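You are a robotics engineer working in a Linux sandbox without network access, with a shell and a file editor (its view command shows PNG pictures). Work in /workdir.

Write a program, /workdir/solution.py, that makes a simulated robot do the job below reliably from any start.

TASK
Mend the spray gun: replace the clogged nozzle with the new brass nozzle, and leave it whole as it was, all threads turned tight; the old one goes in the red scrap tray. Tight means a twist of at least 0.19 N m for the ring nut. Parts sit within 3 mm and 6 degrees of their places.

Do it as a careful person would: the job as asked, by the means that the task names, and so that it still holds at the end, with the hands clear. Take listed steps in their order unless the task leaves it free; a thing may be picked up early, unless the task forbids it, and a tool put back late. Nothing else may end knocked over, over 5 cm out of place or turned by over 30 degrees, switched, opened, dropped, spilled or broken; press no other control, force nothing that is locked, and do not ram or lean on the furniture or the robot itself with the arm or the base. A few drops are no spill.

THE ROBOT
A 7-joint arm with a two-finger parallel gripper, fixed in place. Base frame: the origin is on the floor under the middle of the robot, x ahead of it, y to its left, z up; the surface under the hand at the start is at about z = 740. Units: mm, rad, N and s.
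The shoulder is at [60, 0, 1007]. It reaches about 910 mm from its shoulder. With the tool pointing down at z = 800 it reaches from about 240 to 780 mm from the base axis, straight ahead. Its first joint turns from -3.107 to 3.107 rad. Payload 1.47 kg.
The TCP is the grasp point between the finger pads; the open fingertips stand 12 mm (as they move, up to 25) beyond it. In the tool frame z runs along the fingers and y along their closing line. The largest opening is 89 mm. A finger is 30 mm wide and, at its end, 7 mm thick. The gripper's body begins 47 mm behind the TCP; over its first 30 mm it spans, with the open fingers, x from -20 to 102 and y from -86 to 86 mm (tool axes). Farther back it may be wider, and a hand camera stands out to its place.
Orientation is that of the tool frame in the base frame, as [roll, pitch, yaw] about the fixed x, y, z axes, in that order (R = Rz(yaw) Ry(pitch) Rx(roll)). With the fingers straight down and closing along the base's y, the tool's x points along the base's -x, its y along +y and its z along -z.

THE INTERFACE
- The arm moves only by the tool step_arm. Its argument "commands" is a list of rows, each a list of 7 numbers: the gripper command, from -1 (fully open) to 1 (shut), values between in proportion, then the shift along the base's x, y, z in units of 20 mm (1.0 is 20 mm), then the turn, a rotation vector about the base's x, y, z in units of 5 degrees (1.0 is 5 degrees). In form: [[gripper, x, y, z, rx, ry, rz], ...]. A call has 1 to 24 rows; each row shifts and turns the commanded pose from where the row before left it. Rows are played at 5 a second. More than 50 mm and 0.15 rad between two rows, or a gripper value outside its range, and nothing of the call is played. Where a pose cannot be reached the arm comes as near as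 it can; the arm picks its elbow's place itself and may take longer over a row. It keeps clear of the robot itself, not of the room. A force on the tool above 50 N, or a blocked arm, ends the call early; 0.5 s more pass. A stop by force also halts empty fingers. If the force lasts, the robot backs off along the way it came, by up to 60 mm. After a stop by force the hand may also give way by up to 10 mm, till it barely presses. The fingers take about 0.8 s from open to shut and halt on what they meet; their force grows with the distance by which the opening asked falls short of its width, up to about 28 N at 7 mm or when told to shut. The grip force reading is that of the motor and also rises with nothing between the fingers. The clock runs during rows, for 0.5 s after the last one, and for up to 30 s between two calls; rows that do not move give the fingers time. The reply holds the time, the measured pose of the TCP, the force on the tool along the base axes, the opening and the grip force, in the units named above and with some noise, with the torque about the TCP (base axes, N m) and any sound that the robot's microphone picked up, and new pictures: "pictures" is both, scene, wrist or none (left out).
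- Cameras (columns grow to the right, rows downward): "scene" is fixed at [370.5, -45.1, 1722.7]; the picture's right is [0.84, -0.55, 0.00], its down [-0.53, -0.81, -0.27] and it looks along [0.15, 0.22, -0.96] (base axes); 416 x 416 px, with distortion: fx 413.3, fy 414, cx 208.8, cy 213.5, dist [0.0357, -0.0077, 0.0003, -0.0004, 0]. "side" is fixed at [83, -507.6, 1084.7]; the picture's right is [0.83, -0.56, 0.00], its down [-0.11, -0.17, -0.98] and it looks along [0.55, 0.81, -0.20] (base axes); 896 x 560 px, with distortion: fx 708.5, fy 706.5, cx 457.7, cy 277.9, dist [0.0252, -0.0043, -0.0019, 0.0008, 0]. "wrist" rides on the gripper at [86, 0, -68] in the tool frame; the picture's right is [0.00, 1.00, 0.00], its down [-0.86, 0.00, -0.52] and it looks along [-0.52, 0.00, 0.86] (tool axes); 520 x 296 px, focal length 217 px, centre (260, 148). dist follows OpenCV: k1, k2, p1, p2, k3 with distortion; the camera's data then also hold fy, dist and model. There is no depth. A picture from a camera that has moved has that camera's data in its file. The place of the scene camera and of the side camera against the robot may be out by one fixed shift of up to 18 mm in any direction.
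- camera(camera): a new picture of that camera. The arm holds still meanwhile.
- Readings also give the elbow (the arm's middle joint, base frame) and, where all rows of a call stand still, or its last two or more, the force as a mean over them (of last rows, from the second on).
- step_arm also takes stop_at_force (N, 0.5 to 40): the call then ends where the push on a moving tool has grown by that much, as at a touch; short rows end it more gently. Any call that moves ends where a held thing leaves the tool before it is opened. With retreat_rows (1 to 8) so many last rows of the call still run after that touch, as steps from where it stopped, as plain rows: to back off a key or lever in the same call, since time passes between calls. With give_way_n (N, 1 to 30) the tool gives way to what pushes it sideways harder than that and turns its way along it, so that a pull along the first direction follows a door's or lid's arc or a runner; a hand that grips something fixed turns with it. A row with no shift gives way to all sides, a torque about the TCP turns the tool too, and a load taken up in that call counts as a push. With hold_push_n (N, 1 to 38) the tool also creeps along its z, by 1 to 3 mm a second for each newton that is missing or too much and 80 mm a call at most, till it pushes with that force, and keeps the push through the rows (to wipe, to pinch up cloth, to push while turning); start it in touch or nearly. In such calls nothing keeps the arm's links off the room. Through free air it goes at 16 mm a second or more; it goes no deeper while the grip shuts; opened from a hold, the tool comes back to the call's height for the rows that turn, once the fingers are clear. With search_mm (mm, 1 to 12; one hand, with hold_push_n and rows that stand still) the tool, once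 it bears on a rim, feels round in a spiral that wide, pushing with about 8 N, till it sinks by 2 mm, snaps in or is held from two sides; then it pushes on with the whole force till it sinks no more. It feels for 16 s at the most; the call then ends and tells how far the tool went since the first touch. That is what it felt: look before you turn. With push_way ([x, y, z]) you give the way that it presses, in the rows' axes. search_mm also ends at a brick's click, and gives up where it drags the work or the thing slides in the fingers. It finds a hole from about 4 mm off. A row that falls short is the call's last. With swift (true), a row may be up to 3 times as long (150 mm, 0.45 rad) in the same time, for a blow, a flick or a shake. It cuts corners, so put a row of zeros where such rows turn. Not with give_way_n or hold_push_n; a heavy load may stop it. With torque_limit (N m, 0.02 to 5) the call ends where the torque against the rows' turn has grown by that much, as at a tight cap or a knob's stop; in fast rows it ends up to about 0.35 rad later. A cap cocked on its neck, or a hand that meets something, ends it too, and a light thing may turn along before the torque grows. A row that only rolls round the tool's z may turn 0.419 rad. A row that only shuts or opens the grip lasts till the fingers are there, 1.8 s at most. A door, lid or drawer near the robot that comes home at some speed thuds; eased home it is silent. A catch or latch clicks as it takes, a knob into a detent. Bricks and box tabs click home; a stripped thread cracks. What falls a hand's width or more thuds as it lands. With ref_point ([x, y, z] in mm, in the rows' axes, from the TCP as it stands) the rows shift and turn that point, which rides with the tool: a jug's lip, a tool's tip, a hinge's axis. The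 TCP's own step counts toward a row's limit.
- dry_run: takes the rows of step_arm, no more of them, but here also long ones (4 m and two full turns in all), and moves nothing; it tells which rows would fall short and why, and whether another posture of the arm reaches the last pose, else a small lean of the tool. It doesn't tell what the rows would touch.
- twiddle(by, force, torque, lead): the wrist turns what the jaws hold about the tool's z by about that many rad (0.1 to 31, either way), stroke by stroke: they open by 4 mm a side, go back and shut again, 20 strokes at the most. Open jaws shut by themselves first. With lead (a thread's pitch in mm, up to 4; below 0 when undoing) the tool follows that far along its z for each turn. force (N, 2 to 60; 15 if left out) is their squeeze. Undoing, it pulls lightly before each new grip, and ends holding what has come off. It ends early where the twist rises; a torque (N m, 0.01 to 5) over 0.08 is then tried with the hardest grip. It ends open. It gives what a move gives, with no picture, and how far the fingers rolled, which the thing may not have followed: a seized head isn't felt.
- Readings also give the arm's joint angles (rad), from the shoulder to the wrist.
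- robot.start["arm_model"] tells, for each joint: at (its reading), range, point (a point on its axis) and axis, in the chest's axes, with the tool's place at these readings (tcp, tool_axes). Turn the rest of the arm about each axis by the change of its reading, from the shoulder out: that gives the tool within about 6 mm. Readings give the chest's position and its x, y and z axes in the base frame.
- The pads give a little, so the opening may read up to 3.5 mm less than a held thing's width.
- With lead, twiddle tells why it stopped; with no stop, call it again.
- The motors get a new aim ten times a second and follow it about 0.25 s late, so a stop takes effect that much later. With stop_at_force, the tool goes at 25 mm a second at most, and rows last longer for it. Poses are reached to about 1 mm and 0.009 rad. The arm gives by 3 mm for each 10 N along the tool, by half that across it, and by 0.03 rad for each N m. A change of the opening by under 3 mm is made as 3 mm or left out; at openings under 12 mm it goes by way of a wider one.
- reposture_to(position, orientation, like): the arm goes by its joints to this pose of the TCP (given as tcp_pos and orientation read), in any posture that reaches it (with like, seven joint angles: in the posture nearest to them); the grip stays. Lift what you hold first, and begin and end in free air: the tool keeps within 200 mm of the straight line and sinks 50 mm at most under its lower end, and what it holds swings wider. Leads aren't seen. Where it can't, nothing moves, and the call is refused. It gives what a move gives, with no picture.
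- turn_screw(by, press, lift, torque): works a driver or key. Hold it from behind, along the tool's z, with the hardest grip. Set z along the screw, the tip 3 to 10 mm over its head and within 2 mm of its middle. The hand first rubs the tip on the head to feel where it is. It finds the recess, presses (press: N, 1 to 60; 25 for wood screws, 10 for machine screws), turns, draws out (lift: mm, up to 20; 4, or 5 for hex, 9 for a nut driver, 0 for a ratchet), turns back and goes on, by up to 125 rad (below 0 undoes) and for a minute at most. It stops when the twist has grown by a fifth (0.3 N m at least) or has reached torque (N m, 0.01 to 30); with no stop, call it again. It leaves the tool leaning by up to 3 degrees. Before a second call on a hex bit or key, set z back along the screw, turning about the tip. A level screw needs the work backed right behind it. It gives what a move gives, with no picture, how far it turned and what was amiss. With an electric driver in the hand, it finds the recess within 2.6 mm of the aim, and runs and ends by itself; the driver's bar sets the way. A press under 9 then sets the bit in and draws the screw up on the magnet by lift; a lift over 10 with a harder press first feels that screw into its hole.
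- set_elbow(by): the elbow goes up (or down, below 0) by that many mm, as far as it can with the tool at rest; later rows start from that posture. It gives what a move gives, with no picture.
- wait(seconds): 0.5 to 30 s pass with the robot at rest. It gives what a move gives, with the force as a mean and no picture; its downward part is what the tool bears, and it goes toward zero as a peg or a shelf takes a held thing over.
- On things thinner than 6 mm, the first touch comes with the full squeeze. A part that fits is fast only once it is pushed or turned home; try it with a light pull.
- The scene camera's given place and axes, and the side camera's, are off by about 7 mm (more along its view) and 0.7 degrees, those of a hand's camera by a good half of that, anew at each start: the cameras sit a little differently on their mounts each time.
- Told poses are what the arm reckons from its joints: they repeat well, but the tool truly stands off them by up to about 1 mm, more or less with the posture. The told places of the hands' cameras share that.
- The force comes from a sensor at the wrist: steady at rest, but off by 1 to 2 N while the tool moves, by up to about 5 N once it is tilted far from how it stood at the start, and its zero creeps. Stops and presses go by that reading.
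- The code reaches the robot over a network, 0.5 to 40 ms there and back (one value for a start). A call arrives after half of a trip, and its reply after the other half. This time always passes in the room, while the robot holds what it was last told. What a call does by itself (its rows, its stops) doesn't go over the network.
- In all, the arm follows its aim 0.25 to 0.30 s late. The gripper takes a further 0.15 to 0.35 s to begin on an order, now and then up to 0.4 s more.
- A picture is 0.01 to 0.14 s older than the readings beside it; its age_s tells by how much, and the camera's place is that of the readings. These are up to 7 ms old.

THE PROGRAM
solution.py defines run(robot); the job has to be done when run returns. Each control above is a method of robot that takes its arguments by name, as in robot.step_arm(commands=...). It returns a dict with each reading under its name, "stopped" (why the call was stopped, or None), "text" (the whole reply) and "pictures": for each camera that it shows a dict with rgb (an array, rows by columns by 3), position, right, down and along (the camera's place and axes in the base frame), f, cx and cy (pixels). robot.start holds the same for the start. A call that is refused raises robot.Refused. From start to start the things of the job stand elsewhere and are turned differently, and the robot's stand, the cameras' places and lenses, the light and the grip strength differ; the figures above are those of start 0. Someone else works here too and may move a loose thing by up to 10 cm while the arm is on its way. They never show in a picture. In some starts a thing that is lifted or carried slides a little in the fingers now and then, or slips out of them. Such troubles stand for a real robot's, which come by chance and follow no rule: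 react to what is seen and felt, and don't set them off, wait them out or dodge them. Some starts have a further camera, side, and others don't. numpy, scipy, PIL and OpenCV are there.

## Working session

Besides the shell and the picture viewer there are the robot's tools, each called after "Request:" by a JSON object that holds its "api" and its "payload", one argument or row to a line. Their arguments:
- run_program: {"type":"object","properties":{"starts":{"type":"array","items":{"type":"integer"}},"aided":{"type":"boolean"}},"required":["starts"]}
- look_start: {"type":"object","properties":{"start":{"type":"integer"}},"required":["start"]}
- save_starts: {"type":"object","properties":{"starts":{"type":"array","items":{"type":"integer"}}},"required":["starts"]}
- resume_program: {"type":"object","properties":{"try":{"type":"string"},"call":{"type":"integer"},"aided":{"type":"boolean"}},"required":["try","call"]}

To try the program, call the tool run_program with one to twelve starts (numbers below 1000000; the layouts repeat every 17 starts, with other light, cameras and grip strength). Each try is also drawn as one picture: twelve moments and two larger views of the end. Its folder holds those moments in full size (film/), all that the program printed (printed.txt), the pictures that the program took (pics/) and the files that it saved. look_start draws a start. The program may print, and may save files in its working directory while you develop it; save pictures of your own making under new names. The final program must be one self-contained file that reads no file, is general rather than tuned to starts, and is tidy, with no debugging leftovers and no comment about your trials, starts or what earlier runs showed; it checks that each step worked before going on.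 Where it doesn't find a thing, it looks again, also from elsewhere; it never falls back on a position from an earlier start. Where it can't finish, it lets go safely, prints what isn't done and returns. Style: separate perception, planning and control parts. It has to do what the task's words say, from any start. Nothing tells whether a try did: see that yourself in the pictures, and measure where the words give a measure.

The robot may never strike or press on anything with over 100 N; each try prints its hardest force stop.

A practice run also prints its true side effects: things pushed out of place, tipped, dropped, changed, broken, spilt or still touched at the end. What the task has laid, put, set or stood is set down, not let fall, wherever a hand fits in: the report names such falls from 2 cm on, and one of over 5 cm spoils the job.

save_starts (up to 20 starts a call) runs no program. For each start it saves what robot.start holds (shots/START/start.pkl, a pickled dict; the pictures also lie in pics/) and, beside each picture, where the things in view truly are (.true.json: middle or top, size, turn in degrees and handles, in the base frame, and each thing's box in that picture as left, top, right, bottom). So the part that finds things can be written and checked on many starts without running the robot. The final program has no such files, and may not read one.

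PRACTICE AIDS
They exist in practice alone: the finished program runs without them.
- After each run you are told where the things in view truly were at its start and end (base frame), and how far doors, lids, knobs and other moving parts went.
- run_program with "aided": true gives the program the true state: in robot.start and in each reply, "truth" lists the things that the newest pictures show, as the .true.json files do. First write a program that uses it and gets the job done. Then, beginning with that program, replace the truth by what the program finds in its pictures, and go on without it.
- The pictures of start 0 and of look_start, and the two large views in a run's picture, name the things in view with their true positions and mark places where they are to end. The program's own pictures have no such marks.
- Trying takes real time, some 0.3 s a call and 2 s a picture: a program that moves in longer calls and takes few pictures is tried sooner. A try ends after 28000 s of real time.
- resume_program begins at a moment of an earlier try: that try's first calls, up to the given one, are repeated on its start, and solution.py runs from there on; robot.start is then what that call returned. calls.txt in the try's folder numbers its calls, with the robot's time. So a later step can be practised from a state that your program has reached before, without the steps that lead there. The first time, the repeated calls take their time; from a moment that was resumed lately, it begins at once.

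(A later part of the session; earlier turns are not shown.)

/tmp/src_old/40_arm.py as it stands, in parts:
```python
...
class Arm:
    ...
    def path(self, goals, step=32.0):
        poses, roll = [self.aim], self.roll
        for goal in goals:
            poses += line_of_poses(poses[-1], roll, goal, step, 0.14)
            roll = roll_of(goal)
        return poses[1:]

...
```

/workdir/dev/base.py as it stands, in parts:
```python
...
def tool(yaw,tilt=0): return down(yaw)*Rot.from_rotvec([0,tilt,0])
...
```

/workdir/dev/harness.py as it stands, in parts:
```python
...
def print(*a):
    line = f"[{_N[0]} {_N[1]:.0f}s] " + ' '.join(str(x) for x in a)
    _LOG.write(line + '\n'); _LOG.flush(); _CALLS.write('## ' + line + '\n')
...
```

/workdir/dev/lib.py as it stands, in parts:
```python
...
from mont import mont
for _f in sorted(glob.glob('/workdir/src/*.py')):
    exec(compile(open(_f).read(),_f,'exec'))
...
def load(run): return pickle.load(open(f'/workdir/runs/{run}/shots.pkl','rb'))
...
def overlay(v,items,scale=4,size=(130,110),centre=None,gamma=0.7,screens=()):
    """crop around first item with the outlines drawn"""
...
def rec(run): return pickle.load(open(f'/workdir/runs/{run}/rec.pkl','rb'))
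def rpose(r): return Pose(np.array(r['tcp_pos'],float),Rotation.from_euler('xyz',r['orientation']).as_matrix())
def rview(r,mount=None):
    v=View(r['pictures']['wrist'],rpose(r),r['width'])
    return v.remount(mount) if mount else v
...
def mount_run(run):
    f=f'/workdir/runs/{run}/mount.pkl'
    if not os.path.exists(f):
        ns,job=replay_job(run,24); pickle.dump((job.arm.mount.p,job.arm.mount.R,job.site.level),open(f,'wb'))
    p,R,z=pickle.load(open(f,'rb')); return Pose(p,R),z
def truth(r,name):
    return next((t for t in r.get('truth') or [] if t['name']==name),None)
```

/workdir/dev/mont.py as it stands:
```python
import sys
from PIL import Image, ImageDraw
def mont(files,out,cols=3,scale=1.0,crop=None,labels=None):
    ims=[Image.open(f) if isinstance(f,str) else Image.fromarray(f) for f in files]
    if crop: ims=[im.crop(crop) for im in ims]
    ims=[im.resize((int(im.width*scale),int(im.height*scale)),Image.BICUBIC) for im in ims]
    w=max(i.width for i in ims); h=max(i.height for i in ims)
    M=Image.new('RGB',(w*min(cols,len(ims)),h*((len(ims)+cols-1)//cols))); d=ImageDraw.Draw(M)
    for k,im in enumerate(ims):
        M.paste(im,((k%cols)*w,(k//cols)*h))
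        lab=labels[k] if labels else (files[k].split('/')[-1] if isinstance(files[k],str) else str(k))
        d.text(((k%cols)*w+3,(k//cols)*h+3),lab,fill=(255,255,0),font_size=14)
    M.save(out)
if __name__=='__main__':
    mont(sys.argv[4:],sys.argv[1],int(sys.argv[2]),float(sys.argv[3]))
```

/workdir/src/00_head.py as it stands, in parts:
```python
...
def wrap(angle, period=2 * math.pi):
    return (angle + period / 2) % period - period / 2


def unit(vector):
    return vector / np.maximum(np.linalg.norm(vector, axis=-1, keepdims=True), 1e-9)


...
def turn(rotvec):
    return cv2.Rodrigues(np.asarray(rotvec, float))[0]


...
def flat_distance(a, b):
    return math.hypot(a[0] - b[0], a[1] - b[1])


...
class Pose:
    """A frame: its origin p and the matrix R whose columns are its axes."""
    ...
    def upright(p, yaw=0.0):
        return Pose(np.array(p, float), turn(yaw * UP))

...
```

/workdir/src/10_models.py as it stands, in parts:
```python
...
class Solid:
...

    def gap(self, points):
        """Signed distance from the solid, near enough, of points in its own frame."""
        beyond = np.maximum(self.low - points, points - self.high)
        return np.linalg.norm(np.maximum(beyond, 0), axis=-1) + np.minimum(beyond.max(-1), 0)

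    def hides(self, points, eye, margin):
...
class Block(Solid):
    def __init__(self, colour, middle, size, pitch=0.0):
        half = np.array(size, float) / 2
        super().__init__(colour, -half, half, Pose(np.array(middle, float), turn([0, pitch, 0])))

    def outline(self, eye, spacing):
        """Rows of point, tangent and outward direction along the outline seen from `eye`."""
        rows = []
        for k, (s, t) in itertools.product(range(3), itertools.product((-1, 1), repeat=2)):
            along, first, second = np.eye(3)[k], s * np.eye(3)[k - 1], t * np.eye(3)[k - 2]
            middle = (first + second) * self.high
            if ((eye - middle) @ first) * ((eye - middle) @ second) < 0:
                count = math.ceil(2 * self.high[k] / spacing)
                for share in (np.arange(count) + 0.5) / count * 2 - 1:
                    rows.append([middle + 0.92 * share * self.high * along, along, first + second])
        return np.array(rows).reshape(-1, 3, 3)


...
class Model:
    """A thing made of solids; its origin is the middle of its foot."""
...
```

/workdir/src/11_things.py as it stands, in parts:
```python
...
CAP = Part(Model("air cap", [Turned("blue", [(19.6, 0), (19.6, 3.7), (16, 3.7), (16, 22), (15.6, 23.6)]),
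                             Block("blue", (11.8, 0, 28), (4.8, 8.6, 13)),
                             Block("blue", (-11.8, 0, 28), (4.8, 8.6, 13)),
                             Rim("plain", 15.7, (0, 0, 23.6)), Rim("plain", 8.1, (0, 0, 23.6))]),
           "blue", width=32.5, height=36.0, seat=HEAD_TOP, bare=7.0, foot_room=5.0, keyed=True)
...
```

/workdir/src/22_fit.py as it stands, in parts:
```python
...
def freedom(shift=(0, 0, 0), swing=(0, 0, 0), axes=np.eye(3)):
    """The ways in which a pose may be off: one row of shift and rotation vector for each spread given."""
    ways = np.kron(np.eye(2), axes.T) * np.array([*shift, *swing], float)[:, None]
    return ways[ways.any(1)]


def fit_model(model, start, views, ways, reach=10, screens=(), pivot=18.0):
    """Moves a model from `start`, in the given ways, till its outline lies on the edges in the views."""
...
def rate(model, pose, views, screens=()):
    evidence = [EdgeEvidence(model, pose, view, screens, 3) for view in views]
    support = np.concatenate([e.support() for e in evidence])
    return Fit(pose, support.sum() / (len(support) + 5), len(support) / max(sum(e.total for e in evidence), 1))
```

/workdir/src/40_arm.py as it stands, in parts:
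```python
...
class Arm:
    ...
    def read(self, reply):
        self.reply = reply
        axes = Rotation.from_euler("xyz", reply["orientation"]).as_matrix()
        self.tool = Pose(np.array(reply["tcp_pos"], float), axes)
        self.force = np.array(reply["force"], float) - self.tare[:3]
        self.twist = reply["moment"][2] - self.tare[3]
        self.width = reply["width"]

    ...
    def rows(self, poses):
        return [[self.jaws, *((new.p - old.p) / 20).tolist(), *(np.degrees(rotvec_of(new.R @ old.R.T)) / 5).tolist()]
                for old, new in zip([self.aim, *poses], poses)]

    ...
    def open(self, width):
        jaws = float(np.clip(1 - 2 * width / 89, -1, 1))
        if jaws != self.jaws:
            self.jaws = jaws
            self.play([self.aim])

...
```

```bash
cd /workdir; cat > dev/t_hist.py <<'E'
exec(open('/workdir/dev/lib.py').read())
def hist(run,name,lo=0,hi=999,dp=1.5,dy=0.9):
    R=rec(run); last=None
    for k,(nm,kw,r) in enumerate(R):
        t=truth(r,name)
        if not t or not lo<=k<=hi: continue
        cur=(np.array(t['centre']),t['yaw'],t['tilt'])
        if last is None or np.abs(cur[0]-last[0]).max()>dp or abs(cur[1]-last[1])>dy or abs(cur[2]-last[2])>1:
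            o={a:b for a,b in kw.items() if a!='commands'}
            print(k,cur[0],cur[1],cur[2],'tcp',r['tcp_pos'],round(math.degrees(rpose(r).yaw),1),'F',r['force'],'M',r['moment'][2],'w',r['width'],o if 'search_mm' in o else '')
            last=cur
if __name__=='__main__':
    a=sys.argv; hist(a[1],a[2],*map(int,a[3:]))
E
python dev/t_hist.py 016_start4 'plaster spray gun'; echo; python dev/t_hist.py 016_start7 'air cap'; echo;  python dev/t_hist.py 016_start3 'air cap'; sed -n '/^139 /,/^149 /p' runs/016_start4/moves.txt | cut -c1-210
```

```text
0 [427. 363. 818.] -73.0 0 tcp [142.6, 345.9, 1148.6] -180.0 F [0.0, 0.0, 0.0] M 0.0 w 88.8 
75 [432. 360. 819.] -64.0 1 tcp [415.6, 396.8, 918.8] 162.2 F [-5.5, -6.8, 1.8] M -0.39 w 55.7 

0 [583. 203. 914.] -153.0 0 tcp [407.9, -153.3, 1144.7] 180.0 F [0.0, 0.0, 0.0] M 0.0 w 88.8 
73 [581. 206. 916.] -154.0 6 tcp [582.7, 204.0, 924.6] 135.8 F [0.6, -1.0, -0.7] M 0.0 w 55.7 
74 [582. 203. 914.] -154.0 0 tcp [582.6, 204.0, 971.4] 135.7 F [0.0, -0.1, -0.7] M 0.0 w 55.7 
85 [582. 204. 959.] -154.0 0 tcp [582.6, 202.1, 971.9] 107.2 F [-0.2, -0.2, -0.4] M 0.0 w 32.9 
86 [439.   2. 788.] 176.0 0 tcp [439.1, 0.3, 800.4] 77.7 F [0.0, -0.1, -0.3] M 0.0 w 32.9 
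87 [440.   1. 758.] 176.0 0 tcp [439.9, -0.2, 770.9] 77.6 F [0.2, 0.2, 0.7] M 0.01 w 32.9 
138 [440.   1. 808.] 176.0 0 tcp [439.9, 0.8, 821.3] 60.0 F [0.0, 0.1, -0.2] M -0.01 w 32.4 
139 [583. 202. 959.] -150.0 0 tcp [582.8, 202.1, 972.2] 93.1 F [-0.2, -0.2, -0.3] M -0.01 w 32.4 
141 [583. 202. 958.] -149.0 0 tcp [582.8, 202.0, 972.0] 94.4 F [-0.4, -0.2, -0.1] M -0.01 w 32.4 
142 [583. 203. 914.] -149.0 0 tcp [582.8, 202.4, 927.8] 94.4 F [-0.2, 0.1, 0.2] M 0.0 w 32.4 

0 [511. 170. 914.] -69.0 0 tcp [382.5, 47.1, 1155.6] -180.0 F [0.0, 0.0, 0.0] M 0.0 w 88.8 
71 [511. 169. 914.] -74.0 0 tcp [510.9, 168.8, 925.1] 134.7 F [0.2, 0.3, 0.0] M -0.01 w 54.0 
83 [511. 168. 958.] -74.0 0 tcp [511.1, 169.8, 973.0] 106.6 F [0.1, -0.1, -0.2] M -0.01 w 32.0 
84 [365. 275. 784.] -44.0 0 tcp [364.3, 275.6, 802.2] 136.7 F [0.4, 0.1, 0.1] M 0.0 w 32.0 
85 [365. 274. 758.] -44.0 0 tcp [364.5, 274.9, 776.1] 136.7 F [0.3, 0.4, 0.7] M 0.01 w 32.0 
126 [365. 275. 809.] -44.0 0 tcp [364.1, 275.1, 822.4] 10.1 F [0.3, 0.2, 0.0] M -0.01 w 32.4 
127 [512. 170. 959.] -67.0 0 tcp [510.6, 169.8, 973.0] -13.0 F [0.7, 0.0, 0.1] M 0.01 w 32.4 
129 [512. 170. 959.] -66.0 0 tcp [510.2, 170.0, 972.7] -12.4 F [0.7, -0.1, 0.0] M 0.01 w 32.4 
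130 [511. 170. 914.] -66.0 0 tcp [510.1, 170.4, 927.7] -12.4 F [0.4, 0.0, 0.5] M 0.02 w 32.4 
139 step_arm n1 {'pictures': 'wrist'} t268.6 [236.8, 452.4, 821.0] [-3.138, 0.004, 2.443] F[0.0, 0.1, 0.1] M[-0.03, -0.01, 0.0] w46.8 j7 -1.121   brass [413.0, 396.0, 902.0] y-65.0 t0 | air c [240.0, 449.0, 758
## [139 269s] pick axial air cap [-0.1  0.3  0. ] 0.61 1.25 0 46.5 [61.7  0. ]
140 step_arm n1 {} t269.4 [236.5, 452.4, 806.7] [-3.138, 0.002, 2.443] F[0.0, 0.1, 0.1] M[-0.02, 0.0, 0.0] w46.8 j7 -1.119   brass [413.0, 396.0, 902.0] y-65.0 t0 | air c [240.0, 449.0, 758.0] y-41.0 t0 | ring 
141 step_arm n12 {'stop_at_force': 4.0} t272.4 [237.0, 452.1, 770.7] [-3.138, 0.004, 2.443] F[0.0, 0.2, 0.1] M[-0.03, 0.0, 0.0] w46.8 j7 -1.082   brass [413.0, 396.0, 902.0] y-65.0 t0 | air c [240.0, 449.0, 758
142 step_arm n1 {} t274.3 [236.9, 452.1, 770.8] [-3.138, 0.004, 2.443] F[0.0, 0.1, 0.1] M[-0.04, 0.0, 0.01] w31.9 j7 -1.082   brass [413.0, 396.0, 902.0] y-65.0 t0 | air c [239.0, 449.0, 758.0] y-41.0 t0 | ring
143 step_arm n4 {} t275.8 [236.6, 452.1, 820.9] [-3.138, 0.004, 2.443] F[-0.1, 0.2, -0.4] M[-0.03, -0.02, 0.01] w31.9 j7 -1.129   brass [413.0, 396.0, 902.0] y-65.0 t0 | air c [239.0, 449.0, 808.0] y-41.0 t0 | 
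144 step_arm n12 {} t278.8 [411.0, 398.8, 971.5] [-3.136, 0.0, 2.043] F[-0.2, 0.2, -0.5] M[-0.05, -0.03, 0.0] w31.9 j7 -1.154   brass [413.0, 396.0, 902.0] y-65.0 t0 | air c [412.0, 395.0, 959.0] y-64.0 t0 | ri
145 step_arm n1 {'pictures': 'wrist'} t279.6 [410.7, 398.9, 971.6] [-3.136, 0.0, 2.043] F[-0.2, 0.1, -0.4] M[-0.04, -0.02, 0.01] w31.9 j7 -1.154   brass [413.0, 396.0, 902.0] y-65.0 t0 | air c [412.0, 395.0, 95
## [145 280s] gun [413.9 395.7 740.1] [-0.2 -0.1  0. ] -63.8 0.58
## [145 280s] hold air cap [-4.   0.1 30.9] (array([-4.1, -0.2, 31.1]), -0.7, 0.34)
146 step_arm n1 {} t280.5 [408.7, 402.2, 971.7] [-3.136, 0.0, 2.061] F[-0.1, -0.1, -0.3] M[0.01, -0.01, 0.01] w31.9 j7 -1.164   brass [413.0, 396.0, 902.0] y-65.0 t0 | air c [410.0, 398.0, 959.0] y-63.0 t0 | ri
147 step_arm n17 {'stop_at_force': 3.0} t283.5 [410.3, 401.7, 942.6] [-3.136, 0.002, 2.061] F[0.7, -0.6, 0.4] M[-0.1, -0.05, 0.0] w31.9 j7 -1.159 stopped in row 12: the force on the tool changed by as much as w
## [147 284s] set on air cap True [-2.   2.1 15.4] [ 0.9 -0.7  0.8]
148 step_arm n2 {'hold_push_n': 5, 'search_mm': 6, 'push_way': [0, 0, -1]} t287.3 [411.2, 400.2, 927.0] [-3.137, 0.004, 2.063] F[0.3, -0.1, 0.5] M[-0.03, -0.07, 0.0] w31.9 j7 -1.157 stopped in row 2: it sank an
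## [148 287s] search [-1.1  0.6 -0.2] [ 0.5 -0.2  0.9] stopped in row 2: it sank and bears again, or is held from two sides; the commanded pose is now the measured one
149 step_arm n1 {'pictures': 'wrist'} t288.1 [411.3, 400.2, 927.0] [-3.137, 0.004, 2.063] F[-0.1, -0.2, 0.3] M[-0.03, -0.05, 0.0] w31.9 j7 -1.157   brass [413.0, 396.0, 902.0] y-65.0 t0 | air c [412.0, 396.0, 9
```

```bash
cd /workdir; sed -n '/^66 /,/^88 /p' runs/016_start4/moves.txt | sed 's/brass \[[^|]*|//; s/clogg[^|]*//; s/stopped in row/ST/; s/the force on the tool changed by as much as was asked; the commanded po[se]*//' | cut -c1-260; echo; sed -n '/^128 /,/^130 /p' runs/016_start4/moves.txt | cut -c1-230; grep -h "\] gun" runs/016_start4/log.txt; sed -n '/^132 /,/^139 /p' runs/016_start4/moves.txt | cut -c1-130
```

```text
66 step_arm n1 {} t118.0 [416.0, 401.9, 916.6] [-3.133, 0.0, -1.162] F[1.9, 2.5, 0.0] M[-0.01, -0.04, -0.01] w54.0 j7 1.967    air c [415.0, 401.0, 914.0] y-73.0 t0 | ring  [415.0, 401.0, 903.0] y-7.0 t0 | 
67 step_arm n10 {} t120.5 [416.7, 401.4, 918.2] [-3.138, -0.002, 2.838] F[3.2, -1.0, -0.6] M[-0.06, -0.12, -0.01] w54.0 j7 -1.944    air c [415.0, 401.0, 914.0] y-73.0 t0 | ring  [415.0, 401.0, 905.0] y-138.0 t0 | 
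68 step_arm n1 {} t121.3 [416.7, 401.5, 917.9] [-3.138, 0.0, 2.843] F[2.8, -1.5, 0.0] M[-0.04, -0.1, -0.01] w54.0 j7 -1.948    air c [415.0, 401.0, 914.0] y-73.0 t0 | ring  [415.0, 401.0, 904.0] y-138.0 t0 | 
## [68 121s] unscrew [416.7 401.5 917.9] [ 2.9 -1.7  0. ]
69 step_arm n3 {'stop_at_force': 4.0} t122.5 [415.4, 401.9, 920.9] [-3.138, -0.002, 2.847] F[-0.5, 0.6, 1.3] M[-0.07, -0.05, 0.0] w54.0 j7 -1.948 ST 3:    air c [414.0, 402.0, 914.0] y-74.0 t0 | ring  [414.0, 402.0, 907.0] y-138.0 t0 | 
70 step_arm n1 {} t123.2 [416.9, 401.1, 917.4] [-3.138, -0.001, 2.837] F[-0.3, 2.0, 0.1] M[-0.06, -0.02, -0.02] w54.0 j7 -1.941    air c [415.0, 401.0, 914.0] y-76.0 t0 | ring  [415.0, 401.0, 904.0] y-138.0 t0 | 
71 step_arm n1 {} t124.4 [417.8, 400.4, 917.5] [-3.138, -0.001, 2.837] F[-0.2, 0.2, 0.1] M[-0.03, -0.04, 0.01] w65.3 j7 -1.944    air c [415.0, 401.0, 914.0] y-76.0 t0 | ring  [415.0, 401.0, 904.0] y-138.0 t0 | 
72 step_arm n10 {} t127.1 [417.9, 400.4, 917.9] [-3.14, 0.0, -1.169] F[-0.2, 0.0, 0.0] M[-0.01, -0.03, 0.0] w65.3 j7 1.967    air c [415.0, 401.0, 914.0] y-76.0 t0 | ring  [415.0, 401.0, 904.0] y-138.0 t0 | 
73 step_arm n1 {} t129.0 [416.9, 400.1, 918.0] [3.14, 0.0, -1.167] F[-2.6, -2.4, 1.1] M[0.02, -0.08, 0.0] w55.9 j7 1.965    air c [415.0, 401.0, 914.0] y-76.0 t0 | ring  [415.0, 401.0, 904.0] y-138.0 t0 | 
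74 step_arm n1 {} t129.8 [416.9, 400.1, 918.0] [3.14, 0.0, -1.167] F[-0.7, -0.2, 0.2] M[-0.02, -0.05, 0.0] w55.9 j7 1.965    air c [415.0, 401.0, 914.0] y-76.0 t0 | ring  [415.0, 401.0, 904.0] y-138.0 t0 | 
75 step_arm n10 {} t133.1 [415.6, 396.8, 918.8] [-3.128, -0.007, 2.831] F[-5.5, -6.8, 1.8] M[-0.12, 0.07, -0.39] w55.7 j7 -1.943    air c [416.0, 397.0, 915.0] y-67.0 t1 | ring  [415.0, 396.0, 904.0] y-128.0 t1 | 
76 step_arm n1 {} t133.8 [414.2, 396.0, 918.4] [-3.134, -0.005, 2.831] F[-5.3, -4.7, 0.1] M[-0.1, -0.01, -0.17] w55.7 j7 -1.944    air c [415.0, 396.0, 914.0] y-67.0 t0 | ring  [414.0, 396.0, 904.0] y-128.0 t0 | 
## [76 134s] unscrew [414.2 396.  918.4] [-5.2 -4.9  0.1]
77 step_arm n3 {'stop_at_force': 4.0} t135.0 [413.9, 395.7, 918.3] [-3.135, -0.004, 2.834] F[-0.2, 0.3, 0.0] M[-0.05, -0.05, 0.0] w55.7 j7 -1.946 ST 3:    air c [413.0, 396.0, 914.0] y-67.0 t0 | ring  [413.0, 395.0, 904.0] y-128.0 t0 | 
78 step_arm n1 {} t135.8 [414.1, 396.3, 919.0] [-3.135, -0.005, 2.841] F[-2.7, -4.7, -0.6] M[-0.11, 0.04, 0.0] w55.7 j7 -1.951    air c [413.0, 396.0, 914.0] y-67.0 t0 | ring  [414.0, 396.0, 905.0] y-127.0 t0 | 
79 step_arm n1 {} t137.3 [414.2, 396.3, 919.0] [-3.135, -0.005, 2.841] F[0.0, 0.1, 0.0] M[-0.04, -0.01, 0.0] w65.5 j7 -1.953    air c [413.0, 396.0, 914.0] y-67.0 t0 | ring  [413.0, 396.0, 904.0] y-127.0 t0 | 
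80 step_arm n10 {} t139.9 [415.8, 398.7, 921.5] [-3.141, -0.005, -1.166] F[-0.2, 0.3, 0.0] M[-0.05, -0.04, -0.01] w65.5 j7 1.986    air c [413.0, 396.0, 914.0] y-67.0 t0 | ring  [413.0, 396.0, 904.0] y-127.0 t0 | 
81 step_arm n1 {} t141.6 [413.4, 398.2, 921.5] [3.138, -0.004, -1.159] F[-4.3, -3.0, 2.1] M[-0.16, 0.1, -0.03] w54.0 j7 1.979    air c [413.0, 396.0, 914.0] y-67.0 t0 | ring  [414.0, 396.0, 904.0] y-127.0 t0 | 
82 step_arm n1 {} t142.4 [413.3, 398.2, 921.6] [3.142, -0.004, -1.16] F[-2.2, -2.0, 1.3] M[-0.14, 0.05, -0.02] w54.0 j7 1.981    air c [413.0, 396.0, 914.0] y-67.0 t0 | ring  [414.0, 396.0, 904.0] y-127.0 t0 | 
83 step_arm n11 {} t145.4 [416.7, 395.2, 922.5] [-3.133, -0.002, 2.838] F[1.0, -4.5, -0.6] M[-0.12, -0.04, 0.0] w54.0 j7 -1.941    air c [413.0, 396.0, 914.0] y-67.0 t0 | ring  [413.0, 396.0, 905.0] y102.0 t1 | 
84 step_arm n1 {} t146.2 [416.6, 395.1, 922.7] [-3.135, -0.002, 2.838] F[1.5, -3.4, -0.6] M[-0.09, -0.08, 0.0] w54.0 j7 -1.941    air c [413.0, 396.0, 914.0] y-67.0 t0 | ring  [413.0, 396.0, 905.0] y102.0 t1 | 
## [84 146s] unscrew [416.6 395.1 922.7] [ 1.6 -3.6 -0.6]
85 step_arm n3 {'stop_at_force': 4.0} t147.3 [414.8, 396.9, 929.7] [-3.138, -0.002, 2.841] F[0.9, -1.1, -0.7] M[-0.09, -0.06, 0.01] w54.0 j7 -1.944    air c [411.0, 398.0, 917.0] y-68.0 t5 | ring  [412.0, 398.0, 912.0] y103.0 t1 | 
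86 step_arm n14 {'stop_at_force': 5.0} t150.7 [414.6, 397.6, 971.8] [-3.14, -0.004, 2.843] F[-0.1, 0.1, -0.5] M[-0.02, -0.02, -0.01] w54.0 j7 -1.953    air c [412.0, 396.0, 914.0] y-71.0 t0 | ring  [411.0, 398.0, 954.0] y103.0 t1 | 
87 step_arm n13 {} t153.9 [289.1, 325.2, 792.5] [3.138, -0.001, 2.841] F[-0.3, 0.1, -0.6] M[-0.01, -0.04, 0.0] w54.0 j7 -1.847    air c [412.0, 396.0, 914.0] y-71.0 t0 | ring  [286.0, 326.0, 775.0] y103.0 t0 | 
88 step_arm n13 {'stop_at_force': 3.0} t156.6 [289.5, 325.9, 768.9] [3.138, -0.001, 2.841] F[-0.2, 0.0, 0.1] M[-0.02, -0.01, 0.01] w54.0 j7 -1.81 ST 10:    air c [412.0, 396.0, 914.0] y-71.0 t0 | ring  [287.0, 326.0, 751.0] y103.0 t0 | 

128 step_arm n18 {'stop_at_force': 3.0} t234.7 [414.5, 394.9, 931.7] [-3.136, 0.012, 0.499] F[-0.7, -0.2, -0.6] M[0.0, 0.01, 0.0] w22.1 j7 0.346 stopped in row 15: the force on the tool changed by as much as was asked; the command
## [128 235s] set on brass nozzle True [-0.3 -0.7  8.6] [-0.6 -0.2 -0.1]
129 step_arm n2 {'hold_push_n': 5, 'search_mm': 6, 'push_way': [0, 0, -1]} t252.8 [413.1, 395.8, 922.3] [3.133, 0.007, 0.518] F[3.3, -3.5, 3.7] M[-0.1, -0.08, -0.03] w22.1 j7 0.347   brass [413.0, 396.0, 902.0] y-66.0 t0 | air c [
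## [129 253s] search [-1.7  0.2 -0.8] [ 3.4 -3.5  4.2] None
130 step_arm n1 {'pictures': 'wrist'} t253.6 [413.1, 395.8, 922.3] [3.133, 0.007, 0.518] F[3.6, -3.5, 3.6] M[-0.11, -0.09, -0.02] w22.1 j7 0.347   brass [413.0, 396.0, 902.0] y-66.0 t0 | air c [240.0, 449.0, 758.0] y-41.0 t0 | rin
[16 28s] gun [415.8 401.7 740.4] [-0.6  0.5  0. ] -73.1 0.55
[18 33s] gun [416.1 401.2 740.4] [ 0.3 -0.5  0. ] -72.9 0.52
[20 37s] gun [416.  401.4 740.4] [-0.1  0.2  0. ] -73.1 0.53
[27 55s] gun [416.1 401.4 740.1] [ 0.1 -0.   0. ] -73.0 0.55
[93 164s] gun [413.8 396.2 740.1] [-2.3 -5.2  0. ] -64.0 0.5
[95 166s] gun [413.4 396.5 740.1] [-0.4  0.2  0. ] -63.9 0.5
[106 189s] gun [414.  395.7 740.1] [ 0.6 -0.8  0. ] -63.9 0.46
[126 230s] gun [414.4 395.7 740.1] [ 0.4 -0.1  0. ] -63.9 0.55
[145 280s] gun [413.9 395.7 740.1] [-0.2 -0.1  0. ] -63.8 0.58
[164 317s] gun [413.6 396.2 740.1] [-0.4  0.3  0. ] -63.8 0.46
132 step_arm n1 {} t256.0 [413.0, 395.6, 922.2] [3.133, 0.005, 0.522] F[0.0, 0.1, 0.1] M[-0.03, 0.01, 0.0] w35.5 j7 0.342   brass 
133 step_arm n4 {} t257.4 [411.1, 398.7, 971.8] [-3.14, 0.005, 0.522] F[-0.1, 0.1, -0.1] M[-0.02, 0.0, 0.01] w35.5 j7 0.339   bras
134 step_arm n1 {'pictures': 'wrist'} t258.2 [411.1, 398.7, 971.5] [-3.14, 0.005, 0.522] F[0.0, 0.1, -0.1] M[-0.02, 0.01, 0.0] w35
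135 step_arm n15 {} t261.8 [410.6, 398.7, 971.4] [-3.136, 0.007, 2.224] F[-0.1, 0.0, 0.0] M[0.0, -0.02, -0.01] w35.5 j7 -1.33   br
136 step_arm n1 {'pictures': 'wrist'} t262.5 [410.7, 398.7, 971.4] [-3.136, 0.007, 2.222] F[-0.2, 0.0, 0.1] M[-0.02, -0.03, -0.01]
## [136 262s] head brass nozzle [414.1 395.9 740.1] (array([-0.2,  0.1,  0.1]), 0.8, -0.0, 0.62)
137 step_arm n1 {} t264.8 [411.2, 398.3, 971.4] [-3.135, 0.002, 2.223] F[-0.1, 0.1, 0.1] M[-0.02, -0.01, -0.01] w46.8 j7 -1.333   
138 step_arm n12 {} t267.8 [236.8, 452.7, 821.0] [-3.138, 0.004, 2.443] F[0.2, 0.1, 0.4] M[-0.01, 0.03, 0.0] w46.8 j7 -1.119   bra
139 step_arm n1 {'pictures': 'wrist'} t268.6 [236.8, 452.4, 821.0] [-3.138, 0.004, 2.443] F[0.0, 0.1, 0.1] M[-0.03, -0.01, 0.0] w4
```

```bash
cd /workdir; cat > dev/t_yaw.py <<'E'
exec(open('/workdir/dev/lib.py').read())
import re
for run in sorted(os.path.basename(p) for p in glob.glob('/workdir/runs/01[56]_*')):
    R=rec(run); mount,level=mount_run(run); out=[]
    L=open(f'/workdir/runs/{run}/log.txt').read().split('\n')
    def T(k,n): 
        t=truth(R[k][2],n); return t
    for l in L:
        m=re.match(r'\[(\d+) \d+s\] (.*)',l)
        if not m: continue
        k=int(m.group(1)); s=m.group(2)
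        if s.startswith('gun'):
            t=T(k,'plaster spray gun'); y=float(s.split()[-2]); out.append(f'g{wrap(y-t["yaw"],360):+.1f}')
        t=T(k,'air cap')
        if not t: continue
        tp=Pose.upright(np.array(t['centre'])-[0,0,18+740-level],math.radians(t['yaw']))
        kind='P' if s.startswith('pick axial air') else 'H' if s.startswith('hold air') else 'E' if s.startswith('head air') else None
        if kind:
            ks=[j for j in range(k-3,k+1) if 'wrist' in (R[j][2].get('pictures') or {})] if kind=='E' else [k]
            vs=[rview(R[j][2],mount) for j in ks]
            res=[]
            for v in ([vs]+[[x] for x in vs] if kind=='E' else [vs]):
                f=fit_model(CAP.model,tp,v,freedom((3,3,3),(0.03*(kind=='E'),0.03*(kind=='E'),0.2)),reach=6)
                res.append(f'{math.degrees(wrap(f.pose.yaw-tp.yaw)):+.1f}')
            rel=math.degrees(wrap(tp.yaw-vs[0].tool.yaw,math.pi))
            out.append(f'{kind}[{",".join(res)} rel{rel:.0f}]')
    print(run,' '.join(out))
E
python dev/t_yaw.py
```

```text
015_start0 g-0.6 g-0.6 g-0.8 g-0.6 g-0.7 g-0.7 g-0.8 P[-2.7 rel-55] g-0.5 H[-2.2 rel-55] H[-1.3 rel-55] E[+0.5,-2.1,+1.0 rel-55] g-0.7 E[+0.1,-0.9,+0.0 rel76]
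015_start1 g-0.5 g-0.8 g-0.6 g-0.6 g-0.9 g-0.7 g-0.8 P[+1.5 rel-3] g-0.6 H[+0.3 rel-2] H[-0.6 rel-2] E[-0.3,-0.1,+4.4 rel-2] g-0.6 E[-0.6,+0.4,-0.7 rel90]
015_start5 g-0.4 g+0.0 g-0.2 g-0.1 g-0.3 g-0.4 g+0.0 P[+0.1 rel-81] g-0.3 H[-1.4 rel-81] H[-1.9 rel-81] E[+0.7,+0.8,+1.1 rel-81] g-0.3 E[-1.3,-1.0,-4.0 rel32]
016_start2 g+0.4 g+0.5 g+0.1 g+0.4 g+0.2 g+0.0 g+0.2 P[-1.2 rel-35] g+0.4 H[-1.4 rel-35] H[-1.7 rel-35] E[-1.2,-2.2,+0.5 rel-35] g+0.3 E[+0.4,+1.6,-0.9 rel85]
016_start3 g-0.3 g+0.2 g-0.2 g-0.3 g-0.1 g-0.3 g-0.3 P[-2.6 rel-54] g-0.1 H[-2.5 rel-54] H[-3.6 rel-54] E[-0.3,-3.4,+0.7 rel-54] g-0.3 E[+0.0,+1.1,-0.5 rel84]
016_start4 g-0.1 g+0.1 g-0.1 g+0.0 g+0.0 g+0.1 g+0.1 g+0.1 P[-0.3 rel-1] g+0.2 H[-0.8 rel-1] H[-0.3 rel-1] E[-0.4,-0.5,-0.1 rel-1] g+0.2 E[+1.0,+2.0,+0.5 rel65]
016_start6 g-0.7 g-0.2 g-0.8 g-0.7 g-0.5 g-0.5 g-0.4 P[-17.5 rel-82] P[-0.8 rel-82] g-0.5 H[+1.1 rel-82] H[+1.2 rel-82] E[+0.4,+0.3,-0.3 rel-83] g-0.4 E[-1.5,-2.1,-1.1 rel23]
016_start7 g+0.2 g+0.1 g+0.3 g+0.3 g+0.3 g+0.2 g+0.3 P[-2.3 rel-64] g+0.2 H[-4.8 rel-63] H[-4.2 rel-63] E[-0.3,-0.3,+0.1 rel-63] g+0.2 E[-0.0,+0.3,+2.4 rel2]
016_start8 g-0.2 g+0.1 g+0.2 g-0.1 g+0.1 g+0.1 g+0.0 P[+0.6 rel10] g-0.1 H[-0.3 rel10] H[-0.3 rel10] E[-0.6,-0.1,-0.3 rel10] g-0.2 E[-1.3,-2.6,-0.6 rel-46]
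```

```bash
cd /workdir; cat > /tmp/a.py <<'E'
exec(open('/workdir/dev/lib.py').read())
ims=[]
for run,ks in (('016_start7',(140,143,134)),('016_start3',(128,131,122)),('016_start8',(123,126,117))):
    R=rec(run); mount,level=mount_run(run)
    for k in ks:
        t=truth(R[k][2],'air cap'); tp=Pose.upright(np.array(t['centre'])-[0,0,18+740-level],math.radians(t['yaw']))
        v=rview(R[k][2],mount)
        f=fit_model(CAP.model,tp,[v],freedom((3,3,3),(0,0,0.0001)),reach=6)
        ims.append(overlay(v,[(CAP.model,f.pose)],scale=4 if k!=ks[2] else 5.2,size=(110,100) if k!=ks[2] else (110/1.3,100/1.3),gamma=0.55)[:399,:439])
mont(ims,'/tmp/m.png',3,1)
E
python /tmp/a.py
```

```text
(no output)
```

View /tmp/m.png

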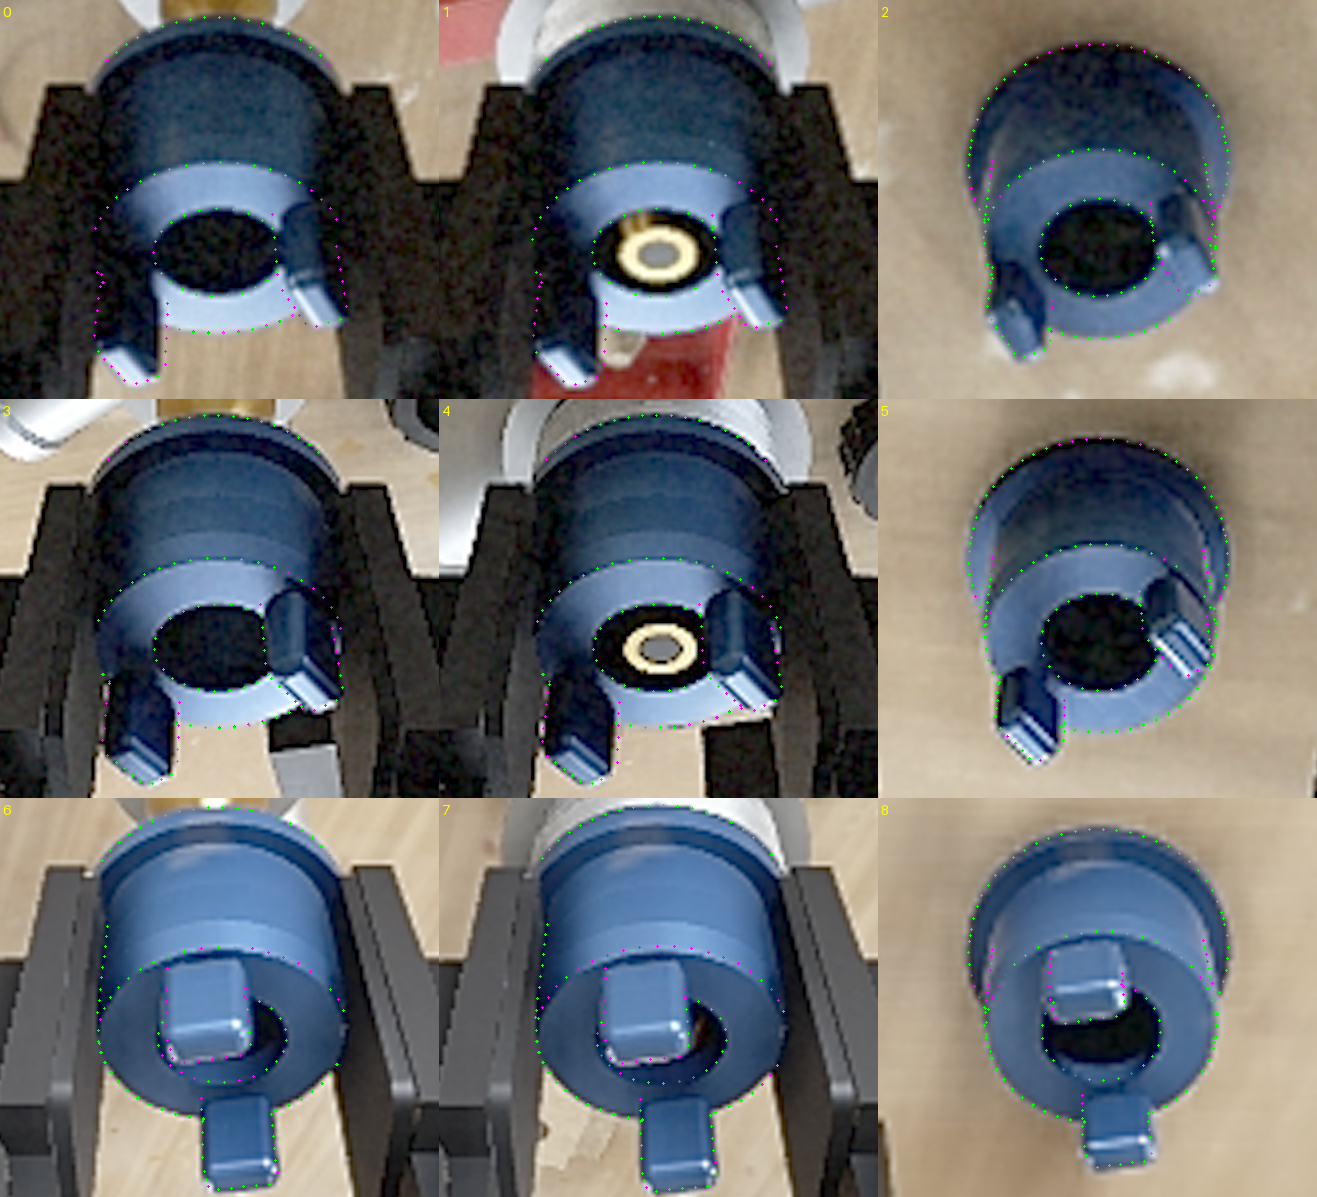

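```bash
cd /workdir; cat > /tmp/a.py <<'E'
exec(open('/workdir/dev/lib.py').read())
import re,collections
C=collections.Counter()
for f in glob.glob('/workdir/runs/*/rec.pkl'):
    for nm,kw,r in pickle.load(open(f,'rb')):
        if r.get('stopped'): C[re.sub(r'\d+','#',r['stopped'])]+=1
for k,v in C.items(): print(v,k)
R=rec('016_start4'); print(R[129][2]['text'][-400:]); print(R[148][2]['text'][-400:]); print(R[129][2].keys())
R=rec('015_start0')
for k in (152,153): print(R[k][1],R[k][2]['text'][-300:])
# pull tests
for f in sorted(glob.glob('/workdir/runs/01[56]*/rec.pkl')):
    R=pickle.load(open(f,'rb')); out=[]
    for k,(nm,kw,r) in enumerate(R[:95]):
        if kw.get('stop_at_force')==4.0 and len(kw['commands'])==3: out.append(f"{r['tcp_pos'][2]-R[k-1][2]['tcp_pos'][2]:.1f}/{r['force'][2]:.1f}")
    print(f.split('/')[3],*out)
E
python /tmp/a.py
```

```text
168 stopped in row #: the force on the tool changed by as much as was asked; the commanded pose now lies on the row's line, as far along as the tool got
10 stopped in row #: it sank and bears again, or is held from two sides; the commanded pose is now the measured one
6 stopped in row #: the held thing left the tool; the commanded pose is now the measured one
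10 stopped in row #: the torque grew by the amount asked; the commanded pose is now the measured one
 force: [0.25, 0.16, 3.93]
moment: [-0.1, -0.08, -0.03]
width: 22.1
finger_force: 28.3
joint angles: [0.768, 0.25, 0.084, 1.859, -0.031, 1.044, 0.347]
elbow: [145.0, 89.0, 1278.1]
joints allow a turn about the tool's z of: [2.793, -3.491]
the tool went since the first touch: [-1.1, 0.6, 0.0]
chest position: [-0.3, -0.1, 1007.0]
chest axes: [[1.0, 0.0, 0.0], [0.0, 1.0, 0.0002], [0.0, -0.0002, 1.0]]
 0.255, 0.269, 1.847, -0.079, 1.056, -1.157]
elbow: [153.1, 80.9, 1278.0]
joints allow a turn about the tool's z of: [4.363, -1.92]
the tool went since the first touch: [0.4, -1.1, -14.5]
chest position: [-0.3, 0.1, 1007.0]
chest axes: [[1.0, 0.0, 0.0], [0.0, 1.0, 0.0], [0.0, 0.0, 1.0]]
stopped in row 2: it sank and bears again, or is held from two sides; the commanded pose is now the measured one
dict_keys(['stopped', 'text', 't', 'tcp_pos', 'orientation', 'force', 'mean force', 'moment', 'width', 'finger_force', 'joint angles', 'elbow', "joints allow a turn about the tool's z of", 'the tool went since the first touch', 'chest position', 'chest axes', 'truth', 'pictures'])
{'commands': [[1.0, 0.0, 0.0, 0.625, 0.0, 0.0, 0.0], [1.0, 0.0, 0.0, 0.625, 0.0, 0.0, 0.0], [1.0, 0.0, 0.0, 0.625, 0.0, 0.0, 0.0], [1.0, 0.0, 0.0, 0.625, 0.0, 0.0, 0.0]]} [-0.04, -0.02, -0.01]
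width: 55.4
finger_force: 0.4
joint angles: [0.49, -0.101, 0.031, 2.662, 0.0, 0.581, -0.869]
elbow: [78.9, 12.0, 1303.8]
joints allow a turn about the tool's z of: [4.014, -2.269]
chest position: [0.0, 0.0, 1006.8]
chest axes: [[1.0, 0.0, 0.0], [0.0, 1.0, 0.0], [0.0, 0.0, 1.0]]
{'commands': [[1.0, 0.0, 0.0, 1.5300000000000011, 0.0, 0.0, 0.0], [1.0, 0.0, 0.0, 1.5349999999999966, 0.0, 0.0, 0.0], [1.0, 0.0, 0.0, 1.5300000000000011, 0.0, 0.0, 0.0], [1.0, 0.0, 0.0, 1.5350000000000024, 0.0, 0.0, 0.0], [1.0, 0.0, 0.0, 1.5300000000000011, 0.0, 0.0, 0.0], [1.0, 0.0, 0.0, 1.5349999999999966, 0.0, 0.0, 0.0], [1.0, 0.9099999999999995, 0.1450000000000003, 0.0, -4.3754998465525324e-20, -8.268830943219582e-21, 1.4628547766301703], [1.0, 0.9050000000000011, 0.1450000000000003, 0.0, -4.234623437615542e-20, -1.3772069199847218e-20, 1.4628547766301705], [1.0, 0.9099999999999995, 0.15, 0.0, -4.024830706113185e-20, -1.9051174100262457e-20, 1.4628547766301698], [1.0, 0.9099999999999995, 0.14499999999999885, 0.0, -3.7495359210516984e-20, -2.4020230922286478e-20, 1.4628547766301705], [1.0, 0.9050000000000011, 0.1450000000000003, 0.0, -3.4132193637329105e-20, -2.859837081705087e-20, 1.4628547766301734], [1.0, 0.9099999999999995, 0.1450000000000003, 0.0, -3.0213544134760597e-20, -3.2711086907997207e-20, 1.4628547766301703], [1.0, 0.9099999999999995, 0.15, 0.0, -2.5803184711792043e-20, -3.629144685204503e-20, 1.4628547766301696], [1.0, 0.9099999999999995, 0.1450000000000003, 0.0, -2.0972891703934984e-20, -3.9281182129114794e-20, 1.4628547766301705], [1.0, 0.0, 0.0, -1.25, 0.0, 0.0, 0.0]]} 2, 0.611, -0.869]
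elbow: [74.1, 9.2, 1304.0]
joints allow a turn about the tool's z of: [4.014, -2.269]
chest position: [0.1, 0.0, 1006.8]
chest axes: [[1.0, 0.0, -0.0001], [0.0, 1.0, 0.0], [0.0001, 0.0, 1.0]]
stopped in row 1: the held thing left the tool; the commanded pose is now the measured one
015_start0 0.0/-0.7 0.0/-1.0 0.0/-0.4 0.0/-0.8 0.0/-0.4 7.2/-0.5
015_start1 0.0/0.0 0.0/-0.6 0.0/-0.3 0.0/-0.3 0.0/-0.2 7.7/-0.6
015_start5 0.0/-0.8 0.0/-0.2 0.0/-0.3 0.0/-0.9 0.0/-0.3 6.4/-0.4
016_start2 0.0/-0.8 0.0/-1.4 0.0/-0.3 0.0/-0.2 0.0/-1.1 6.7/-0.4
016_start3 0.1/0.4 0.0/0.5 0.0/-0.1 0.0/-0.5 0.0/0.8 7.1/0.0
016_start4 0.0/-0.1 -0.1/0.0 0.0/-0.5 0.0/-0.1 0.0/0.2 3.0/1.3 -0.1/0.0 7.0/-0.7
016_start6 0.0/-0.2 0.0/-0.3 0.0/-0.1 0.0/0.1 0.0/-1.0 7.7/-0.1
016_start7 0.0/-0.1 0.0/-0.7 0.0/-0.1 0.0/-0.3 0.0/-0.2 7.2/-0.7
016_start8 0.0/-1.0 0.0/-0.5 0.0/-0.6 0.0/-0.3 0.0/-0.6 7.0/-0.4
```

```bash
cd /workdir; cat > dev/sub.py <<'E'
def sub(f,a,b,n=1):
    f='/workdir/src/'+{'H':'00_head','M':'10_models','T':'11_things','V':'20_view','C':'21_calib','F':'22_fit','D':'23_find','P':'30_plan','A':'40_arm','J':'50_job'}[f]+'.py'
    s=open(f).read(); assert s.count(a)==n,(f,a,s.count(a)); open(f,'w').write(s.replace(a,b))
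E
python - <<'E'
exec(open('/workdir/dev/sub.py').read())
sub('M','''    def __init__(self, colour, middle, size, pitch=0.0):
        half = np.array(size, float) / 2
        super().__init__(colour, -half, half, Pose(np.array(middle, float), turn([0, pitch, 0])))
''','''    """A box whose edges are rounded with the radius `fillet`."""

    def __init__(self, colour, middle, size, pitch=0.0, fillet=0.0):
        half = np.array(size, float) / 2
        super().__init__(colour, -half, half, Pose(np.array(middle, float), turn([0, pitch, 0])))
        self.fillet = fillet

    def gap(self, points):
        beyond = np.abs(points) - self.high + self.fillet
        return np.linalg.norm(np.maximum(beyond, 0), axis=-1) + np.minimum(beyond.max(-1), 0) - self.fillet
''')
sub('M','''                count = math.ceil(2 * self.high[k] / spacing)
                for share in (np.arange(count) + 0.5) / count * 2 - 1:
                    rows.append([middle + 0.92 * share * self.high * along, along, first + second])
''','''                out = unit(np.cross(along, eye - middle))
                middle += self.fillet * (out * np.sign(out @ (first + second)) - first - second)
                count, reach = math.ceil(2 * self.high[k] / spacing), 0.92 * self.high[k] - self.fillet / 2
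                rows += [[middle + share * reach * along, along, first + second]
                         for share in (np.arange(count) + 0.5) / count * 2 - 1]
''')
sub('M','''    def gap(self, points):
        """Signed distance from the solid, near enough, of points in its own frame."""
        beyond = np.maximum(self.low - points, points - self.high)
        return np.linalg.norm(np.maximum(beyond, 0), axis=-1) + np.minimum(beyond.max(-1), 0)
''','''    def gap(self, points):
        """Signed distance from the solid, near enough, of points in its own frame."""
        return np.linalg.norm(points, axis=-1)
''')
E
cat > dev/t_horn.py <<'E'
exec(open('/workdir/dev/lib.py').read())
import re
cases=[]
for run in sorted(os.path.basename(p) for p in glob.glob('/workdir/runs/01[56]_*')):
    R=rec(run); mount,level=mount_run(run)
    for k,(nm,kw,r) in enumerate(R):
        t=truth(r,'air cap')
        if k>70 and t and 'wrist' in (r.get('pictures') or {}) and t['tilt']<1:
            v=rview(r,mount); tp=Pose.upright(np.array(t['centre'])-[0,0,18+740-level],math.radians(t['yaw']))
            if flat_distance(tp.p,v.tool.p)<8:
                f=fit_model(CAP.model,tp,[v],freedom((3,3,3),(0,0,0.0001)),reach=6)
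                cases.append((v,f.pose,math.degrees(wrap(tp.yaw-v.tool.yaw,math.pi))))
print(len(cases))
def model(x,sx,sy,top,fil,pitch):
    s=CAP.model.solids
    return Model('c',[s[0]]+[Block('blue',(d*x,0,(top+21)/2),(sx,sy,top-21),pitch=d*pitch,fillet=fil) for d in (1,-1)]+s[3:],1.0)
def score(p):
    m=model(*p); return np.mean([rate(m,pose,[v]).support for v,pose,_ in cases])
p=np.array([11.8,4.8,8.6,34.5,1.0,0.0]); best=score(p); print(p,best)
st=np.array([.3,.4,.4,.5,.4,.05])
for it in range(4):
    for i in range(6):
        for d in (1,-1):
            while True:
                q=p.copy(); q[i]+=d*st[i]; 
                if q[4]<0: break
                s=score(q)
                if s>best: p,best=q,s
                else: break
    print(p,best); st*=0.6
for m in (CAP.model,model(*p)):
    e=np.array([(rel,math.degrees(wrap(fit_model(m,pose,[v],freedom((3,3,3),(0,0,0.2)),reach=6).pose.yaw-pose.yaw))) for v,pose,rel in cases])
    for lo,hi in ((0,20),(20,70),(70,91)):
        s=e[(abs(e[:,0])>=lo)&(abs(e[:,0])<hi)]; print(lo,hi,len(s),'rms',np.sqrt((s[:,1]**2).mean()).round(2),'max',abs(s[:,1]).max().round(1))
E
time python dev/t_horn.py
```

```text
93
[11.8  4.8  8.6 34.5  1.   0. ] 0.47316676133562696
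[12.1  5.2  9.  34.5  1.   0. ] 0.4821764212298437
[12.1  5.2  9.  34.5  1.   0. ] 0.4821764212298437
[12.21  5.2   9.14 34.68  1.    0.  ] 0.4840411735235283
[12.14  5.03  9.06 34.68  0.91  0.  ] 0.4847439723722784
0 20 29 rms 4.01 max 21.2
20 70 40 rms 3.84 max 18.4
70 91 24 rms 3.09 max 8.5
0 20 29 rms 6.29 max 33.7
20 70 40 rms 4.19 max 18.5
70 91 24 rms 3.58 max 10.8
real	0m38.343s
user	0m37.786s
sys	0m0.724s
```

```bash
cd /workdir; sed -i 's/                cases.append((v,f.pose/                if f.support>0.36 and not 52<r["width"]<57: cases.append((v,f.pose/; s/+s\[3:\],1.0)/+s[3:],1.5)/' dev/t_horn.py; time python dev/t_horn.py
```

```text
73
[11.8  4.8  8.6 34.5  1.   0. ] 0.5130520838442014
[12.1  5.6  9.  35.   1.4  0. ] 0.5254690061372214
[12.1   5.12  9.   35.3   1.4   0.  ] 0.5272621179503122
[12.1   5.12  9.14 35.12  1.4   0.  ] 0.5278466154634678
[12.1   5.12  9.06 35.23  1.49  0.  ] 0.5283219554911199
0 20 24 rms 0.69 max 1.7
20 70 31 rms 2.39 max 6.4
70 91 18 rms 1.68 max 5.3
0 20 24 rms 0.77 max 2.1
20 70 31 rms 0.96 max 2.7
70 91 18 rms 1.46 max 4.2
real	0m27.523s
user	0m26.991s
sys	0m0.624s
```

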